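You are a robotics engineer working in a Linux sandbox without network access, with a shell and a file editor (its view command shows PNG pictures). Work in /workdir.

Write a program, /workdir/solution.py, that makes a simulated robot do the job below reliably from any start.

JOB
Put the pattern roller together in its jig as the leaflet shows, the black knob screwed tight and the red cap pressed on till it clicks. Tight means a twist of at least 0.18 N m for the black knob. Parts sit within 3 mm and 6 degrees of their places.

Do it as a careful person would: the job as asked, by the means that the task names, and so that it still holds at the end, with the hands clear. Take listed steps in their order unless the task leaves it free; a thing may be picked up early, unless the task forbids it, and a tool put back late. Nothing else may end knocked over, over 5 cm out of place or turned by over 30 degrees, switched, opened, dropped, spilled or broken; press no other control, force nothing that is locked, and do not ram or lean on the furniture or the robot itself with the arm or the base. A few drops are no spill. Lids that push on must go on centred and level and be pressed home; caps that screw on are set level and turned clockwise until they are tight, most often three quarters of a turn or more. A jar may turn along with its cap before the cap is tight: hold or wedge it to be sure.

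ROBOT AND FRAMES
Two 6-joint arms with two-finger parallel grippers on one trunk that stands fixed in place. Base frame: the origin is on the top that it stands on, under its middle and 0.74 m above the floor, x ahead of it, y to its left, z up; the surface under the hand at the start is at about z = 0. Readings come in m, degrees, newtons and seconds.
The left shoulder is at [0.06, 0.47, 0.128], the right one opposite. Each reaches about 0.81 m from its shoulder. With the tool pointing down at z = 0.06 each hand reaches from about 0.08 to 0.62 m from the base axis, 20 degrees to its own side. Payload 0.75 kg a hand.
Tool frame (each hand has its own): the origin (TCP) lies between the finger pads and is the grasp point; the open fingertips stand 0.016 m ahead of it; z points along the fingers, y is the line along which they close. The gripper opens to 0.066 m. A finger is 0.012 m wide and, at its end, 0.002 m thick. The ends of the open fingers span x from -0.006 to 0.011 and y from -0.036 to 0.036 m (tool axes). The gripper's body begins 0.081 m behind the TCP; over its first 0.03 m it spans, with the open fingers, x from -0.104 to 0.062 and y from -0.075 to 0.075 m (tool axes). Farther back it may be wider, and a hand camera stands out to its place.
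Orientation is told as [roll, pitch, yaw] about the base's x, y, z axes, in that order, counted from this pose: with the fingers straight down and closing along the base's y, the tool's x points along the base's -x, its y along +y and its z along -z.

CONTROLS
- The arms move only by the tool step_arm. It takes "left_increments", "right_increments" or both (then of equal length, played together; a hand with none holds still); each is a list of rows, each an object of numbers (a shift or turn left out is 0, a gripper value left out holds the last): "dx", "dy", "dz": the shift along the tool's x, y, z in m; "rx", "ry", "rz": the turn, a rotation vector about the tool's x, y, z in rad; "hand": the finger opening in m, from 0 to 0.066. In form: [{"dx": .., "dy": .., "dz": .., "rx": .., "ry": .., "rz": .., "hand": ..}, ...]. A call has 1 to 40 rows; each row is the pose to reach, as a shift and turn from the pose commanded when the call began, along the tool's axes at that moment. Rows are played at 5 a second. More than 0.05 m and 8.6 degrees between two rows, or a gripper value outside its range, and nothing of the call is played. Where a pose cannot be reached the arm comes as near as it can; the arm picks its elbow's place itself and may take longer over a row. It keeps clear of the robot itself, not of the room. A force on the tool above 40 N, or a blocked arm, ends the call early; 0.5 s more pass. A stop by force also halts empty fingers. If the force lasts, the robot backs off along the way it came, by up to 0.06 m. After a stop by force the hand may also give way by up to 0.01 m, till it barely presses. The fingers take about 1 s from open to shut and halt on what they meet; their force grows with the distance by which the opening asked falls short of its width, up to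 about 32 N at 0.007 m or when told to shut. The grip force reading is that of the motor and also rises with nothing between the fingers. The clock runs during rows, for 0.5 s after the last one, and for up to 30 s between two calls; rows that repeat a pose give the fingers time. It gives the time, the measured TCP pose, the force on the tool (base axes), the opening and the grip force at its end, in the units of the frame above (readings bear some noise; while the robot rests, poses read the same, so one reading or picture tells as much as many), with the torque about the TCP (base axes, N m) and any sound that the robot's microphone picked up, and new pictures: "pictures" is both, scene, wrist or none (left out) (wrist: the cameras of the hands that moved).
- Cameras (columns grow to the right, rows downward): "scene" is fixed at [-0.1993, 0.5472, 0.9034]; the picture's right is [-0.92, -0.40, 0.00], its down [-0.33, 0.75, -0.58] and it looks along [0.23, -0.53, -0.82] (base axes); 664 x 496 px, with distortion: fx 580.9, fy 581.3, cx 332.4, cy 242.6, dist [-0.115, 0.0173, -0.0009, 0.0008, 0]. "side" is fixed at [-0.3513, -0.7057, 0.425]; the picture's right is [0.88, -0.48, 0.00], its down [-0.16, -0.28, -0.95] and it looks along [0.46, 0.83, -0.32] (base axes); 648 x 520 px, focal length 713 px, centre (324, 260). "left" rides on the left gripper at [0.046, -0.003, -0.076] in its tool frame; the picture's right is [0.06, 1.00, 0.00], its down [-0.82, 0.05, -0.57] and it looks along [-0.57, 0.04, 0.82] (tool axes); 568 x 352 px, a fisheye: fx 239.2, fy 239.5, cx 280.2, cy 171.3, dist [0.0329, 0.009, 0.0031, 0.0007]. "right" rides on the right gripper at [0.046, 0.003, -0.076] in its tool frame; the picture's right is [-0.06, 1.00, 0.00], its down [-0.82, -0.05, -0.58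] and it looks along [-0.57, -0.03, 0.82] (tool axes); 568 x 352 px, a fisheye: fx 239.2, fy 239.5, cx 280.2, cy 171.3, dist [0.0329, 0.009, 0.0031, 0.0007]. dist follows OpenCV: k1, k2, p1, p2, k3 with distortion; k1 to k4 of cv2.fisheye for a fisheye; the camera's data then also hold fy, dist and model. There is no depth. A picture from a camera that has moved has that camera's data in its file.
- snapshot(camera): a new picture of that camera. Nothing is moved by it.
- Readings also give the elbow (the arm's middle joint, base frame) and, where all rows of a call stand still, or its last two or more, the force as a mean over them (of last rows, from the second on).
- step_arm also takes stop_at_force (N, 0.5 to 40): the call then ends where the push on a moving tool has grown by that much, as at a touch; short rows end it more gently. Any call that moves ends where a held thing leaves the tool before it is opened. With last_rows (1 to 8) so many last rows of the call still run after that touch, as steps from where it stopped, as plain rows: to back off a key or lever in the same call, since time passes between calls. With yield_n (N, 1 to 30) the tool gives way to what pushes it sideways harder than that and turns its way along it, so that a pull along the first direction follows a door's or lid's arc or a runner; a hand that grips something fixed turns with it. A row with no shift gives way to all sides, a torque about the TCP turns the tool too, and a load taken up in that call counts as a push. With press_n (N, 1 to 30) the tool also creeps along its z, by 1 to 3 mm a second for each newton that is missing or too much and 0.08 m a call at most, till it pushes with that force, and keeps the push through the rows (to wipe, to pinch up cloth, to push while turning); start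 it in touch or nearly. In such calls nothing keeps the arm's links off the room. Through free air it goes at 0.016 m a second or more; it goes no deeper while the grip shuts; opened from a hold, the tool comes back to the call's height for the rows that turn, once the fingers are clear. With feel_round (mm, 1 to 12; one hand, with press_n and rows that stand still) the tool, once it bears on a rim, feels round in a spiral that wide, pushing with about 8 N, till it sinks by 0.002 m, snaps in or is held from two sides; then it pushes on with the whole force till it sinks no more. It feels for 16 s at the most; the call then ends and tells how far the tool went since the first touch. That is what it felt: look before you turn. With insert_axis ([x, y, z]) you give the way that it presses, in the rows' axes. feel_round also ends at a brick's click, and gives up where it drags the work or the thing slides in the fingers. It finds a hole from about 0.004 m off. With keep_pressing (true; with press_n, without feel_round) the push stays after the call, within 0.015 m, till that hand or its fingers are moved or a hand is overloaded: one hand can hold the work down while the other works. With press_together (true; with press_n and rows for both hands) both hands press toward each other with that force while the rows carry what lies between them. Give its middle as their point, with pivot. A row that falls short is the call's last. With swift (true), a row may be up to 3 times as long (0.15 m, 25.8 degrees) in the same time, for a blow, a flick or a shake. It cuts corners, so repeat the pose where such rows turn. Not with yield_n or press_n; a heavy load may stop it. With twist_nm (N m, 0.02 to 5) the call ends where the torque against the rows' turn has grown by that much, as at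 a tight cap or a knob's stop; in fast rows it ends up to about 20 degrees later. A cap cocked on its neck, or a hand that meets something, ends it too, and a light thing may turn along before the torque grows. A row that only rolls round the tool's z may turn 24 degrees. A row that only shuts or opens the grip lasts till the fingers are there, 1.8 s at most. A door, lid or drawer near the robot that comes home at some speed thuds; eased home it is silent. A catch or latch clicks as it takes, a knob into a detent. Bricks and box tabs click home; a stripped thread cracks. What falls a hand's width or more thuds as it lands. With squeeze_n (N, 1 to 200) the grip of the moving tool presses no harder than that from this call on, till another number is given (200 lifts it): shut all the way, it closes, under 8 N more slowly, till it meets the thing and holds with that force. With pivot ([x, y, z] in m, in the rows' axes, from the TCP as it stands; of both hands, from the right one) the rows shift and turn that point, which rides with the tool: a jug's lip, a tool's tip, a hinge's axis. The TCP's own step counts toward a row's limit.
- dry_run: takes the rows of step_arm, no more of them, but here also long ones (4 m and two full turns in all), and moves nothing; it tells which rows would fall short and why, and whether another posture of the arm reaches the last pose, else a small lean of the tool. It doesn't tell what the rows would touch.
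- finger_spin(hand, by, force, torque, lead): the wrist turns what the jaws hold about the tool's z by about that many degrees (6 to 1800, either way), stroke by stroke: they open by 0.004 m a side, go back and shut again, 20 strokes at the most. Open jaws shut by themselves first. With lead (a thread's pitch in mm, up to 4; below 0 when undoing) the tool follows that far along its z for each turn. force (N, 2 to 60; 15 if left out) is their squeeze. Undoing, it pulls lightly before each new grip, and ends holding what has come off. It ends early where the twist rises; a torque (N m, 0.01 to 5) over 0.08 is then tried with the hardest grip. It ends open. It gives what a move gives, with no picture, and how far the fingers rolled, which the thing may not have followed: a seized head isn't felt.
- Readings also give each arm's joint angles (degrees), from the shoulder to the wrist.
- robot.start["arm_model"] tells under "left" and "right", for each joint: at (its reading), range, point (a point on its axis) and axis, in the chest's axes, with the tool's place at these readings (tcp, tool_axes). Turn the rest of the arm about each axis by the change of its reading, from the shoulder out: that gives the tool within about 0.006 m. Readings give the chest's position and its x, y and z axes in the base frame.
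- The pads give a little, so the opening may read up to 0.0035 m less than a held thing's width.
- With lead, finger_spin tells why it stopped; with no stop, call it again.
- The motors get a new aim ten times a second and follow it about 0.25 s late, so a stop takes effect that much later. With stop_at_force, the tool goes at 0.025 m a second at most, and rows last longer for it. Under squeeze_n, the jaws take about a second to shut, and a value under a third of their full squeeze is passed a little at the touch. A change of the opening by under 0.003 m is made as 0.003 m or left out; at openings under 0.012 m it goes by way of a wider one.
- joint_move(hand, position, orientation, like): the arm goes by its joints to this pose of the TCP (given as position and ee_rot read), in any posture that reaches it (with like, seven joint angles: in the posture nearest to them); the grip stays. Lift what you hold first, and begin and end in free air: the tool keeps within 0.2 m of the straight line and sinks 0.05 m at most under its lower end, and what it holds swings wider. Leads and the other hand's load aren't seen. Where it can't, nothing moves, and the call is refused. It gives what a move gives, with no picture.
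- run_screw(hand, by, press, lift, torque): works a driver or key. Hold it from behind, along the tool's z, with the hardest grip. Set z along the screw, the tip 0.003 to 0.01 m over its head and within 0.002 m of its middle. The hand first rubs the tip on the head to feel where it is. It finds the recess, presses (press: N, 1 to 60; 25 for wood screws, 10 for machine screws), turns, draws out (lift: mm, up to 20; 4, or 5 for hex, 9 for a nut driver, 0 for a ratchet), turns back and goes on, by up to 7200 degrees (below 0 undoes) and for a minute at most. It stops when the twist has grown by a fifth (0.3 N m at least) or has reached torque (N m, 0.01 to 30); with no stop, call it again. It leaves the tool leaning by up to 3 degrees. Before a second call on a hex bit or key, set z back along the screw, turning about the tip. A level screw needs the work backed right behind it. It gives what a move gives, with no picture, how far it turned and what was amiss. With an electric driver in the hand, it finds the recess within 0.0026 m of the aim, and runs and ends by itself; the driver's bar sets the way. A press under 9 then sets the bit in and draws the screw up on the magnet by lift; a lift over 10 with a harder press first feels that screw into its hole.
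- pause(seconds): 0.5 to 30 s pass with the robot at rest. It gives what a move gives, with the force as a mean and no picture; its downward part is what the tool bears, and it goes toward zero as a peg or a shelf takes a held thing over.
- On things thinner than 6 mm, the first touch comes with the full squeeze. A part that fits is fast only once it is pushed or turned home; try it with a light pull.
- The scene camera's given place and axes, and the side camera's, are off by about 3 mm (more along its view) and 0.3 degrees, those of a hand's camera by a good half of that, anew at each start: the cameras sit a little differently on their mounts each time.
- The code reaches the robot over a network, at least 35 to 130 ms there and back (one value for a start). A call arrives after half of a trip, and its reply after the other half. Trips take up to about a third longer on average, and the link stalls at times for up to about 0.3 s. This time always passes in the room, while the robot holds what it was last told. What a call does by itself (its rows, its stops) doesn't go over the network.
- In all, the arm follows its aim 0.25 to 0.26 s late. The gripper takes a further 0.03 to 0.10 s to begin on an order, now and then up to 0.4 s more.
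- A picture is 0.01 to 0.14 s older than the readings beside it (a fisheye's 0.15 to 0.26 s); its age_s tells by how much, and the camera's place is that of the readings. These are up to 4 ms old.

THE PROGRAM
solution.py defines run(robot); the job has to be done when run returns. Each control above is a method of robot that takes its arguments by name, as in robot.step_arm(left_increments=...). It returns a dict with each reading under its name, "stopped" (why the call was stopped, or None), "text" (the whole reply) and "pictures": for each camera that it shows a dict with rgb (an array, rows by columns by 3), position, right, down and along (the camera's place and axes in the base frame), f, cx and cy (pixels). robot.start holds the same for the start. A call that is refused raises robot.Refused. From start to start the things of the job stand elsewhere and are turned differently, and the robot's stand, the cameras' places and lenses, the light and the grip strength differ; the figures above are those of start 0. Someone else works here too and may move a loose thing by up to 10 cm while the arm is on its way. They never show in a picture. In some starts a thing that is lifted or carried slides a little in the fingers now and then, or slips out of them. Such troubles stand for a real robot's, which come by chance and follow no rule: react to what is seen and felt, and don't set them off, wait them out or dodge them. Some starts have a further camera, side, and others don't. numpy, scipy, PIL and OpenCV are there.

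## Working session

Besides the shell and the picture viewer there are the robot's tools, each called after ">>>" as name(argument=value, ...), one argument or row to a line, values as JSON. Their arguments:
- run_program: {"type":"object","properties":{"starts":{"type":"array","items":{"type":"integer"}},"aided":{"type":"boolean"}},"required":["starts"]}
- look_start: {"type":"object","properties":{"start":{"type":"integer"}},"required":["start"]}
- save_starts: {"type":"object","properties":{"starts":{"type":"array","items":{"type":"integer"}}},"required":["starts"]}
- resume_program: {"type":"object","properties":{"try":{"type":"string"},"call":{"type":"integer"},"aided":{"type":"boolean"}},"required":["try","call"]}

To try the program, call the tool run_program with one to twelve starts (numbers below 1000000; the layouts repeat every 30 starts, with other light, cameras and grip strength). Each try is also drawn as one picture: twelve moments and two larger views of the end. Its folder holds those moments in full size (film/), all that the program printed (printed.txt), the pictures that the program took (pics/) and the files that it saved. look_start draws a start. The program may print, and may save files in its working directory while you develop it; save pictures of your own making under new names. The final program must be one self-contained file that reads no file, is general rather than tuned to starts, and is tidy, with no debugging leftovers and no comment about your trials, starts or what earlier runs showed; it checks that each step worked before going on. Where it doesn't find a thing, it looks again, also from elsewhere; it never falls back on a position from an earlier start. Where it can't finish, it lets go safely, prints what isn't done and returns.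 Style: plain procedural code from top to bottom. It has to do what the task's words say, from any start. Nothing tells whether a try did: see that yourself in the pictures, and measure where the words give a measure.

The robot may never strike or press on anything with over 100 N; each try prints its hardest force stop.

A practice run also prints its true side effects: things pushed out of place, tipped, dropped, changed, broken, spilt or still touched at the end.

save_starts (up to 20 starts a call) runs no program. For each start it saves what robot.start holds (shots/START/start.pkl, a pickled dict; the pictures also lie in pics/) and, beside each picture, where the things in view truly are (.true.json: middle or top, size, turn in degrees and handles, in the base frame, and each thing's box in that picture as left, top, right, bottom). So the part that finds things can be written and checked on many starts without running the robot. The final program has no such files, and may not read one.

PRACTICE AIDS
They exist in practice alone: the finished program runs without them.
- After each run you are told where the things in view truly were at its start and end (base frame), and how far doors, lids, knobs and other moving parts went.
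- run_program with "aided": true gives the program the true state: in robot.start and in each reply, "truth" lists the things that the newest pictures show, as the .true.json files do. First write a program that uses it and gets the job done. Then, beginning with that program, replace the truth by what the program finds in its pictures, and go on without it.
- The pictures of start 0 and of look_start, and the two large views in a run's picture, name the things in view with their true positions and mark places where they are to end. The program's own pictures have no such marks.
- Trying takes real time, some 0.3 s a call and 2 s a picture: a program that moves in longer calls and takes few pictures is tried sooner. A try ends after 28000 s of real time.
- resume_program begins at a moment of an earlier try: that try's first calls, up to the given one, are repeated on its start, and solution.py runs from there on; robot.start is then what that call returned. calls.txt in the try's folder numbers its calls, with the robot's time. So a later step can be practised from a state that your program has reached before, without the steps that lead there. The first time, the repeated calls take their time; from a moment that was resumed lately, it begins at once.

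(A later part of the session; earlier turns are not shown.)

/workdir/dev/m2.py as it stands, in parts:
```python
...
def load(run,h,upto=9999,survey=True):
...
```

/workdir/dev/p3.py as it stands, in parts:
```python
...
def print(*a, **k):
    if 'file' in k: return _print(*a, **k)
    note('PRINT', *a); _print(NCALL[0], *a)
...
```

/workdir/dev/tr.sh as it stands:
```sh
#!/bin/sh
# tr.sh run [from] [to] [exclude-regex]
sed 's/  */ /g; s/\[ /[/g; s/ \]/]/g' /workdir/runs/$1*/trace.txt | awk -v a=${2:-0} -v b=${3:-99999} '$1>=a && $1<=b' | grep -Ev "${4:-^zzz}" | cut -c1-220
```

```bash
cd /workdir; cat > dev/stat.py <<'E'
import sys,glob,re,numpy as np,collections
# per-step statistics from traces: calls, PLACED shares, entry retries, plan, worst fits
rows=collections.defaultdict(list)
for r in sorted(glob.glob('runs/%s_start*'%sys.argv[1])):
    steps=[];cur=None
    for l in open(r+'/trace.txt'):
        w=l.split()
        if w[1]=='STEP': cur=dict(name=' '.join(w[2:]),first=int(w[0]),placed=[],survey=0,part=[],load=[],jig=[],fmax=0);steps.append(cur);continue
        if cur is None: continue
        cur['last']=int(w[0])
        if w[1]=='PLACED': m=re.search(r'(True|False) ([\d.]+)/(\d+)',l);cur['placed'].append((m[1][0],float(m[2])))
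        if w[1]=='survey': cur['survey']+=1
        if w[1]=='part': cur['part'].append(float(w[3].split('/')[0]))
        if w[1]=='jig': cur['jig'].append(float(w[3].split('/')[0]))
        if w[1]=='load': cur['load'].append(max(float(x) for x in re.findall(r"'([\d.]+)/",l)))
    for i,s in enumerate(steps): rows[i,s['name']].append(s)
for (i,n),S in rows.items():
    print('%-11s calls'%n,' '.join('%3d'%(s['last']-s['first']) for s in S),'| surveys',''.join(str(min(9,s['survey'])) for s in S),'| placed',''.join(str(len(s['placed'])) for s in S),'min %.2f'%min(s['placed'][-1][1] for s in S if s['placed']),
      '| part %.2f load %.2f jig %.2f'%tuple(min(min(s[k] or [1]) for s in S) for k in ('part','load','jig')))
E
python dev/stat.py 032
```

```text
collar      calls  37  35  34  37  54  39  37  39  41  37  38  39 | surveys 111121111111 | placed 111111111111 min 0.91 | part 0.80 load 0.71 jig 0.74
core        calls  45  40  35  34  40  45  34  38  40  35  40  40 | surveys 111112112111 | placed 111111111111 min 0.74 | part 0.79 load 0.76 jig 0.79
blue ring   calls  35  29  36  29  32  30  30  29  31  27  34  31 | surveys 221111111111 | placed 111111111111 min 0.82 | part 0.00 load 0.81 jig 0.79
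orange ring calls  28  26  24  25  27  23  26  25  27  29  25  24 | surveys 111111111111 | placed 111111111111 min 0.77 | part 0.78 load 0.83 jig 0.81
teal ring   calls  23  22  25  21  22  23  23  22  21  23  27  24 | surveys 111111111111 | placed 111111111111 min 0.85 | part 0.83 load 0.81 jig 0.77
red ring    calls  22  20  26  21  22  19  27  19  22  20  21  27 | surveys 111111211111 | placed 111111111111 min 0.86 | part 0.00 load 0.82 jig 0.77
collar      calls  48  35  34  27  34  40  30  26  42  39  36  22 | surveys 322222215221 | placed 111111111111 min 0.85 | part 0.11 load 0.52 jig 0.78
grip        calls  36  31  37  36  35  32  38  34  35  31  37  33 | surveys 221111121212 | placed 111111111111 min 0.82 | part 0.85 load 0.58 jig 0.67
ink roller  calls  38  34  32  31  31  30  31  35  30  40  32  26 | surveys 111111111111 | placed 111111111111 min 0.80 | part 0.89 load 0.74 jig 0.74
side plate  calls  21  24  25  21  23  20  25  20  22  25  26  27 | surveys 131111111133 | placed 111111111111 min 0.98 | part 0.99 load 0.92 jig 0.73
red cap     calls  42  39  41  43  31  38  36  33  43  63  30  39 | surveys 111111111111 | placed 111111111111 min 0.88 | part 0.95 load 0.77 jig 0.61
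knob        calls  83  79  83  78  75  76  81  77  79  80  81  79 | surveys 111111111111 | placed 111111111111 min 0.71 | part 0.83 load 0.69 jig 0.89
```

```bash
cd /workdir; cat dev/sv.sh; ls -d runs/032* | tr '\n' ' '; for r in 109 101; do echo; echo == $r; awk '/STEP collar/{n++} n==2' runs/032_start$r/trace.txt | awk '/STEP grip/{exit} 1' | grep -E "survey|plan|part|dry" | cut -c1-210; done
```

```text
#!/bin/sh
# sv.sh run from to key : trace without moves; surveys cut down to the things that match key
sh /workdir/dev/tr.sh $1 $2 $3 " jig | mv |dry|CHECK" >/dev/null
python - "$@" <<'P'
import sys,glob,re
run,a,b,key=sys.argv[1:5]
for l in open(glob.glob('/workdir/runs/'+run+'*/trace.txt')[0]):
    w=l.split()
    if not w[0].isdigit() or not int(a)<=int(w[0])<=int(b) or w[1] in('mv','jig','dry','CHECKPOINT','load','roll'): continue
    if w[1]=='survey':
        f=[m for m in re.findall(r"\('[^)]*\)",l) if re.search(key,m)]
        if not f: continue
        l=' '.join(w[:3]+f)
    print(re.sub(r' +',' ',l.strip()).replace("'",'')[:150])
P
runs/032_start101 runs/032_start103 runs/032_start104 runs/032_start105 runs/032_start106 runs/032_start107 runs/032_start108 runs/032_start109 runs/032_start110 runs/032_start111 runs/032_start112 runs/032_start79 
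== 109
173 survey 28 [('collar', [110, 357, 6], 0.92)]
174 dry every row is in reach
174 plan {'pitch': 24.0, 'swing': 18.399, 'gap': 0.035} [30.7  4.9] False
175 part True 0.97/61 [110.2 357.8   6.6  -0.1  -0.   -0. ]
176 part True 1.00/102 [110.7 357.7   6.6  -0.1  -0.   -0. ]

== 101
191 survey 44 [('collar', [81, 363, 7], 0.87)]
192 part True 1.00/108 [ 81.1 362.3   8.5   0.1   0.    0. ]
193 part True 0.99/107 [ 81.  362.5   7.1   0.3   0.    0. ]
194 dry left hand would fall short: row 1, 2 (row 1: the arm would meet the robot's body; short by 0.012 m and 2.0 degrees; no clear posture reaches the last 
195 dry left hand would fall short: row 1, 2 (row 1: the arm would meet the robot's body; short by 0.009 m and 4.0 degrees; no clear posture reaches the last 
203 survey 45 [('collar', [82, 354, 6], 0.76)]
204 part True 1.00/108 [ 82.  354.3   5.2   0.1   0.    0. ]
205 part True 0.93/100 [ 82.3 354.1   5.5   0.1   0.    0. ]
206 dry left hand would fall short: row 1, 2 (row 1: the arm would meet the robot's body; short by 0.005 m and 1.0 degrees; no clear posture reaches the last 
207 dry every row is in reach
216 survey 33 [('collar', [87, 324, 5], 0.93)]
217 dry every row is in reach
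217 plan {'pitch': 10.0, 'swing': 10.196, 'gap': 0.035} [30.9 -2.5] False
218 part True 0.91/84 [ 87.  323.5   6.7   0.   -0.    0. ]
219 part True 0.78/84 [ 87.1 323.8   7.2   0.   -0.    0. ]
```

```bash
cd /workdir; awk '/STEP red cap/{n++} n==1' runs/032_start111/trace.txt | awk '/STEP knob/{exit} 1' | grep -E "foot|load|jig|PLACED" | sed 's/mv r//; s/F \[[^]]*\] foot/foot/' | cut -c1-150 | head -70
```

```text
315 load True ['1.00/28', '1.00/28'] [1.1 0.  4.3] up [-16.    0.1] yaw -90.1 gap 0.0168
316  F [130.8  88.2 165.3] miss [ 0.3 -0.5 -5.1] 1.0 foot [  0.3  56.1 139.9  -1.   -0.1  -0. ]
316 load True ['1.00/28', '1.00/27'] [ 1.1 -0.1  4.3] up [-16.    0.3] yaw -90.2 gap 0.0168
316 jig True 0.65/44 [131.   32.4  -0.6   0.    0.1   0.4]
317  F [130.8  88.4 148.3] miss [-1.8 -0.3 -6.8] 0.7 foot [ -1.9  56.5 121.2  -0.7   0.2   0.2]
317 load True ['1.00/28', '1.00/28'] [ 1.1 -0.1  4.4] up [-15.9   0.3] yaw -90.1 gap 0.0168
317 jig True 1.00/30 [130.9  32.7  -0.6   0.    0.1   0.4]
318  F [130.8  88.6 141.9] miss [-0.3  0.4 -1.9] 0.2 foot [ -0.4  57.4 119.6  -0.1   0.1   0.1]
319  F [130.8  88.6 141.9] miss [-0.  -0.1 -2.8] 0.3 foot [ -0.1  56.8 118.7  -0.2   0.2   0. ]
320  F [130.8  88.6 141.9] miss [ 0.4  0.  -1.5] 0.2 foot [  0.3  57.  120.   -0.1   0.1   0. ]
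321  c [130.8  88.6 137.4] miss [0.4 0.6 2.4] 0.5 foot [  0.5  57.8 119.4   0.5  -0.3  -0. ]
322  c [130.8  88.6 134.4] miss [-0.2  0.4  4.9] 0.6 foot [ -0.2  57.6 118.9   0.6  -0.1  -0. ]
323  c [130.7  88.6 131.4] miss [-0.3  0.6  7. ] 1.2 foot [ -0.3  58.  118.    1.2  -0.1   0.1]
324  c [130.8  88.6 143.4] miss [ 0.5 -1.5 -0.7] 0.4 foot [  0.6  55.6 122.4   0.2  -0.2  -0.3]
325  F [130.8  88.6 148.4] miss [-0.1 -1.7  0.7] 0.3 foot [ -0.1  55.4 128.8   0.1  -0.1  -0.3]
325 load True ['1.00/28', '1.00/28'] [ 1.1 -0.1  4.4] up [-16.    0.3] yaw -90.1 gap 0.0168
325 jig True 0.97/31 [130.9  32.7  -0.6   0.    0.1   0.3]
326  F [130.8  88.6 141.9] miss [-1.2 -0.4  0.6] 0.4 foot [ -1.2  56.7 122.1   0.3   0.1   0.3]
327  F [130.8  88.6 141.9] miss [ 0.2  0.4 -1.6] 0.3 foot [  0.2  57.3 119.9  -0.2   0.1   0.2]
328  F [130.8  88.6 141.9] miss [1.  0.7 0.3] 0.3 foot [  1.   57.8 121.9   0.2  -0.   -0.2]
329  F [130.8  88.6 141.9] miss [ 1.4 -0.1  0.2] 0.4 foot [  1.5  56.9 121.7   0.   -0.3  -0.2]
330  F [130.8  88.6 141.9] miss [-1.5 -0.3  0.3] 0.5 foot [ -1.6  56.7 121.8   0.1   0.2   0.4]
331  F [130.8  88.6 141.9] miss [-0.6 -0.2 -0.2] 0.1 foot [ -0.7  56.8 121.3  -0.1   0.1   0.1]
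332  c [130.8  88.6 138.7] miss [0.  0.7 0.7] 0.2 foot [  0.1  57.8 119.    0.1  -0.1   0. ]
333  c [130.8  88.6 135.7] miss [-0.1  0.5  3.1] 0.3 foot [ -0.1  57.6 118.5   0.2   0.1  -0.2]
334  c [130.8  88.6 132.7] miss [0.1 0.5 5.8] 0.4 foot [  0.2  57.6 118.2   0.4  -0.1  -0. ]
335  c [130.8  88.6 143.4] miss [-0.3 -0.2 -0.3] 0.2 foot [ -0.4  56.8 122.7  -0.1   0.1   0.1]
336  F [130.8  89.6 148.4] miss [ 0.6 -0.2  0.2] 0.3 foot [  0.7  57.7 128.2  -0.3  -0.1   0.1]
336 load True ['0.96/26', '0.97/28'] [ 1.1 -0.1  4.4] up [-16.1   0.3] yaw -90.1 gap 0.0168
336 jig True 0.94/30 [131.   33.   -0.6   0.    0.1   0.3]
337  F [130.9  89.8 141.9] miss [-0.3  1.4  1.4] 0.5 foot [ -0.4  59.5 122.9   0.3   0.3  -0.2]
338  F [130.9  89.8 141.9] miss [ 0.5  0.  -0.6] 0.3 foot [  0.5  58.1 120.9   0.3   0.   -0.2]
339  c [130.9  89.8 138.3] miss [0.9 0.1 1.8] 0.5 foot [  1.   58.2 119.7   0.1  -0.3   0.4]
340  c [130.9  89.8 135.3] miss [0.7 0.5 4.1] 0.5 foot [  0.7  58.7 119.    0.3  -0.1  -0.4]
341  c [130.8  89.8 132.3] miss [0.3 0.7 6.6] 0.9 foot [  0.4  59.  118.5   0.9  -0.3   0.1]
342  c [130.9  89.8 143.4] miss [-0.7 -0.2 -0.9] 0.4 foot [ -0.7  57.7 122.1  -0.2   0.2  -0.2]
343  F [130.9  87.8 148.4] miss [ 1.4  0.3 -1.7] 0.3 foot [  1.3  56.2 126.3  -0.1   0.1  -0.2]
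343 load True ['1.00/28', '1.00/28'] [ 1.1 -0.1  4.5] up [-16.2   0.2] yaw -90.1 gap 0.0168
343 jig True 0.97/30 [130.9  33.   -0.6   0.    0.1   0.3]
344  F [130.7  87.8 141.9] miss [1.1 0.8 0.8] 0.4 foot [  1.2  56.8 122.3   0.1  -0.3   0. ]
345  F [130.7  87.8 141.9] miss [-0.5  0.1  0.1] 0.4 foot [ -0.4  56.1 121.6   0.1  -0.3   0.1]
346  c [130.7  87.8 139.1] miss [-0.8 -0.7  0.1] 0.1 foot [ -0.8  55.3 118.7  -0.    0.    0.1]
347  c [130.7  87.8 136.1] miss [-0.  -0.5  0.3] 0.2 foot [ -0.   55.6 115.9   0.2  -0.1  -0.1]
348  c [130.7  87.8 133.1] miss [-0.1 -0.3  2.1] 0.2 foot [ -0.2  55.8 114.7   0.1   0.1  -0.2]
349  c [130.7  87.8 130.1] miss [-0.2  0.1  2.3] 0.3 foot [ -0.2  56.2 111.9   0.3   0.    0.1]
350  c [130.7  88.8 127.9] miss [-0.  -0.7  4.5] 0.3 foot [ -0.   56.4 112.    0.3   0.   -0.1]
351  c [130.7  88.8 123.5] miss [0.4 0.8 9. ] 0.9 foot [  0.4  58.1 112.1   0.8  -0.1   0.2]
352  c [130.7  88.8 131.5] miss [-0.1 -0.5  1.2] 0.3 foot [ -0.1  56.5 112.2  -0.2  -0.   -0.2]
352 load True ['0.96/27', '0.96/27'] [ 1.1 -0.1  4.5] up [-16.4   0.2] yaw -90.1 gap 0.0168
352 jig True 1.00/31 [130.8  33.1  -0.6   0.    0.1   0.3]
354 jig True 1.00/30 [130.9  33.4  -0.6   0.    0.1   0.4]
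354 PLACED red cap True 0.93/56 [ -0.1  56.6 111.7   0.4  -0.   -0. ]
```

```bash
cd /workdir; for r in 110 103 ; do echo == $r; awk '/STEP collar/{n++} n==2' runs/032_start$r/trace.txt | awk '/STEP grip/{exit} 1' | grep -E "survey|plan|part|dry" | cut -c1-170; done; for r in 103 112 79; do echo == $r; awk '/STEP side plate/{n++} n==1' runs/032_start$r/trace.txt | awk '/STEP red/{exit} 1' | grep -E "survey|plan|part" | cut -c1-210; done;  for r in 107 110; do echo == $r; awk '/STEP core/{n++} n==1' runs/032_start$r/trace.txt | awk '/STEP blue/{exit} 1' | grep -E "survey|plan" | cut -c1-310; done; cat dev/ov.py | cut -c1-200
```

```text
== 110
183 survey 42 [('collar', [85, 359, 7], 0.69)]
184 survey 43 []
185 survey 43 []
186 survey 32 [('collar', [84, 358, 10], 0.88)]
187 part True 1.00/108 [ 84.9 358.5   7.7   0.1  -0.    0. ]
188 part True 0.95/103 [ 84.8 358.3   6.9   0.2  -0.    0. ]
189 dry left hand would fall short: row 1 (row 1: the arm would meet the robot's body; short by 0.005 m and 1.0 degrees; another posture of the arm reaches th
190 dry every row is in reach
200 survey 35 [('collar', [89, 330, 6], 0.89)]
201 dry every row is in reach
201 plan {'pitch': 10.0, 'swing': 11.13, 'gap': 0.035} [31.  -1.7] False
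202 part True 0.95/103 [ 89.6 329.9   6.1   0.1  -0.   -0. ]
203 part True 0.84/91 [ 89.8 330.1   7.7   0.   -0.   -0. ]
== 103
173 survey 53 [('collar', [73, 354, 7], 0.87)]
174 part True 1.00/108 [ 73.1 353.8   7.    0.1  -0.    0. ]
175 part True 0.98/106 [ 73.3 353.8   6.5   0.3  -0.   -0. ]
176 dry every row is in reach
185 survey 43 [('collar', [76, 322, 6], 0.87)]
186 dry every row is in reach
186 plan {'pitch': 10.0, 'swing': 7.783, 'gap': 0.035} [30.7 -4.7] False
187 part True 0.93/88 [ 76.8 322.    7.8   0.1  -0.    0. ]
188 part True 0.78/84 [ 76.6 322.1   8.    0.1  -0.    0. ]
== 103
273 survey 26 [('red cap', [70, -170, 7], 0.91), ('knob', [55, -249, 7], 0.85)]
274 survey 37 [('red cap', [69, -170, 7], 0.93), ('knob', [56, -248, 9], 0.73), ('side plate*', [60, -83, 3], 0.54), ('side plate*', [82, -85, 0], 0.52), ('side plate*', [102, -91, 4], 0.52)]
275 survey 48 [('side plate', [0, -197, 15], 0.98), ('red cap', [69, -169, 7], 0.92), ('knob', [56, -247, 7], 0.84), ('side plate', [3, -179, 14], 0.58), ('side plate', [-3, -213, 17], 0.58)]
276 plan {'pitch': 0.0, 'swing': -9.779, 'gap': 0.048} [27.6 14.3] False
277 part True 1.00/179 [  -0.5 -197.1   15.     0.     0.1   -9.9]
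278 part True 1.00/167 [  -0.4 -196.8   15.7   -0.     0.1   -9.9]
== 112
291 survey 41 [('red cap', [62, -168, 9], 0.95), ('knob', [54, -247, 7], 0.89)]
292 survey 42 [('red cap', [62, -167, 7], 0.95), ('knob', [54, -246, 8], 0.79)]
293 survey 52 [('side plate', [-5, -200, 14], 0.96), ('red cap', [61, -166, 8], 0.94), ('knob', [55, -245, 8], 0.86), ('side plate', [-4, -181, 13], 0.6), ('side plate', [-7, -220, 13], 0.59)]
294 plan {'pitch': 0.0, 'swing': -5.19, 'gap': 0.048} [27.3 14.8] False
295 part True 1.00/188 [  -5.7 -199.8   14.9    0.     0.2   -5.2]
296 part True 1.00/169 [  -5.6 -199.3   15.3   -0.     0.1   -5.2]
== 79
267 survey 38 [('red cap', [75, -172, 8], 0.88), ('knob', [47, -247, 8], 0.87)]
268 survey 40 [('red cap', [74, -171, 7], 0.97), ('knob', [47, -246, 9], 0.81)]
269 survey 46 [('side plate', [0, -186, 15], 0.99), ('red cap', [73, -171, 7], 0.94), ('knob', [47, -246, 7], 0.77), ('side plate', [6, -171, 16], 0.58), ('side plate', [-7, -206, 15], 0.56)]
270 plan {'pitch': 0.0, 'swing': -19.968, 'gap': 0.048} [27.7 14. ] False
271 part True 1.00/132 [   0.3 -186.3   15.    -0.1    0.   -20. ]
272 part True 1.00/165 [   0.5 -186.    15.8   -0.1    0.   -20. ]
== 107
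45 survey 14 [('side plate', [38, -201, 15], 0.94), ('red cap', [104, -163, 9], 0.89), ('knob', [102, -243, 8], 0.83), ('side plate', [38, -242, 14], 0.82), ('ink roller', [164, -204, 4], 0.82), ('grip', [163, -270, 7], 0.81), ('core', [165, -138, 6], 0.67), ('side plate', [38, -222, 15], 0.66)]
46 survey 15 [('red cap', [104, -163, 8], 0.94), ('side plate', [39, -202, 16], 0.91), ('ink roller', [165, -203, 4], 0.88), ('knob', [102, -243, 9], 0.79), ('core', [167, -135, 2], 0.74), ('grip', [162, -269, 7], 0.73), ('core*', [28, -248, 3], 0.52), ('core*', [44, -248, 5], 0.51)]
47 plan {'pitch': -17.0, 'swing': 1.605, 'gap': 0.03} [31.  -1.5] False
== 110
47 survey 30 [('grip', [138, -252, 8], 0.98), ('ink roller', [134, -187, 6], 0.97), ('red cap', [72, -152, 10], 0.96), ('knob', [76, -231, 9], 0.9), ('side plate', [10, -194, 17], 0.79), ('core', [131, -122, 9], 0.66)]
48 survey 31 [('ink roller', [134, -186, 7], 0.95), ('red cap', [72, -152, 9], 0.95), ('knob', [76, -231, 9], 0.92), ('grip', [138, -252, 8], 0.91), ('core', [131, -121, 7], 0.78), ('core*', [135, -109, 8], 0.6), ('core*', [-3, -242, 8], 0.57), ('core*', [16, -240, 0], 0.55)]
49 plan {'pitch': -17.0, 'swing': 3.329, 'gap': 0.03} [31.   1.9] False
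# ov.py run cols scale call[:name]... -> dev/a.png  (pictures with the fits made on them)
import sys,glob,pickle,cv2,numpy as np
d=glob.glob('/workdir/runs/'+sys.argv[1]+'*')[0]; cols=int(sys.argv[2]); S=float(sys.argv[3])
L=pickle.load(open(d+'/log.pkl','rb')); F=pickle.load(open(d+'/fits.pkl','rb')); ims=[]
for a in sys.argv[4:]:
    i,*nm=a.split(':'); i=int(i)
    while not L[i][2].get('pictures'): i-=1
    p=list(L[i][2]['pictures'].values())[0]; im=cv2.resize(np.ascontiguousarray(p['rgb'][:,:,::-1]),None,fx=S,fy=S,interpolation=cv2.INTER_CUBIC)
    best={}
    for f in F:
        if f[0]==i and (not nm or any(n and n in f[1] for n in nm)) and (f[1] not in best or f[3].sum()>best[f[1]][3].sum()): best[f[1]]=f
    for f in best.values():
        for q,g in zip(f[2],f[3]): cv2.circle(im,(int(((q[0]+.5)*S-.5)*16),int(((q[1]+.5)*S-.5)*16)),10,(0,255,0) if g else (0,0,255),-1,cv2.LINE_AA,4)
    if S>1.5 and p['rgb'].shape[1]==568: im=im[:int(300*S),int(150*S):int(410*S)].copy()
    cv2.putText(im,str(i),(4,16),0,.55,(0,255,255),1); ims.append(im)
H=max(a.shape[0] for a in ims); W=max(a.shape[1] for a in ims)
ims=[cv2.copyMakeBorder(a,0,H-a.shape[0],0,W-a.shape[1],cv2.BORDER_CONSTANT) for a in ims]
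while len(ims)%cols: ims.append(np.zeros_like(ims[0]))
cv2.imwrite('/workdir/dev/a.png',np.vstack([np.hstack(ims[i:i+cols]) for i in range(0,len(ims),cols)]))
```

```bash
cd /workdir; cat > dev/replay.py <<'E'
# replay.py RUN... : feeds the logged replies to the present src and checks that it makes the same calls
import sys,glob,pickle,numpy as np,time
src=''.join(open(f).read() for f in sorted(glob.glob('/workdir/src/[0-9]*.py')))
def flat(x):
    if isinstance(x,dict): return [v for k in sorted(x) for v in flat(x[k])]
    if isinstance(x,(list,tuple,np.ndarray)): return [v for y in x for v in flat(y)]
    return [x] if not isinstance(x,str) else []
class Diverged(BaseException): pass
for run in sys.argv[1:]:
    L=pickle.load(open(glob.glob('/workdir/runs/'+run+'*')[0]+'/log.pkl','rb'))
    class R:
        start=L[0][2]; i=0; worst=0
        class Refused(Exception): pass
        def __getattr__(s,name):
            def f(**kw):
                R.i+=1; n,k,r=L[R.i]; a,b=flat(kw),flat(k)
                if n!=name or len(a)!=len(b): raise Diverged('%d %s %s %d %d'%(R.i,name,n,len(a),len(b)))
                d=np.abs(np.array(a,float)-np.array(b,float)).max() if a else 0
                R.worst=max(R.worst,d)
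                if d>2e-4: raise Diverged('%d %s differs %g'%(R.i,name,d))
                return r
            return f
    G={}; exec(compile(src,'solution','exec'),G); t=time.time()
    try: G['run'](R()); print(run,'same',R.i,len(L)-1,R.worst,round(time.time()-t))
    except Diverged as e: print(run,'DIVERGED',e)
E
python dev/replay.py 032_start101 032_start106
```

```text
blue ring: it is not where it was seen
The roller is put together.
032_start101 same 458 458 0 59
collar: stopped in row 7 (left hand): the held thing left the tool; the commanded pose is now the measured one
The roller is put together.
032_start106 same 426 426 0 48
```

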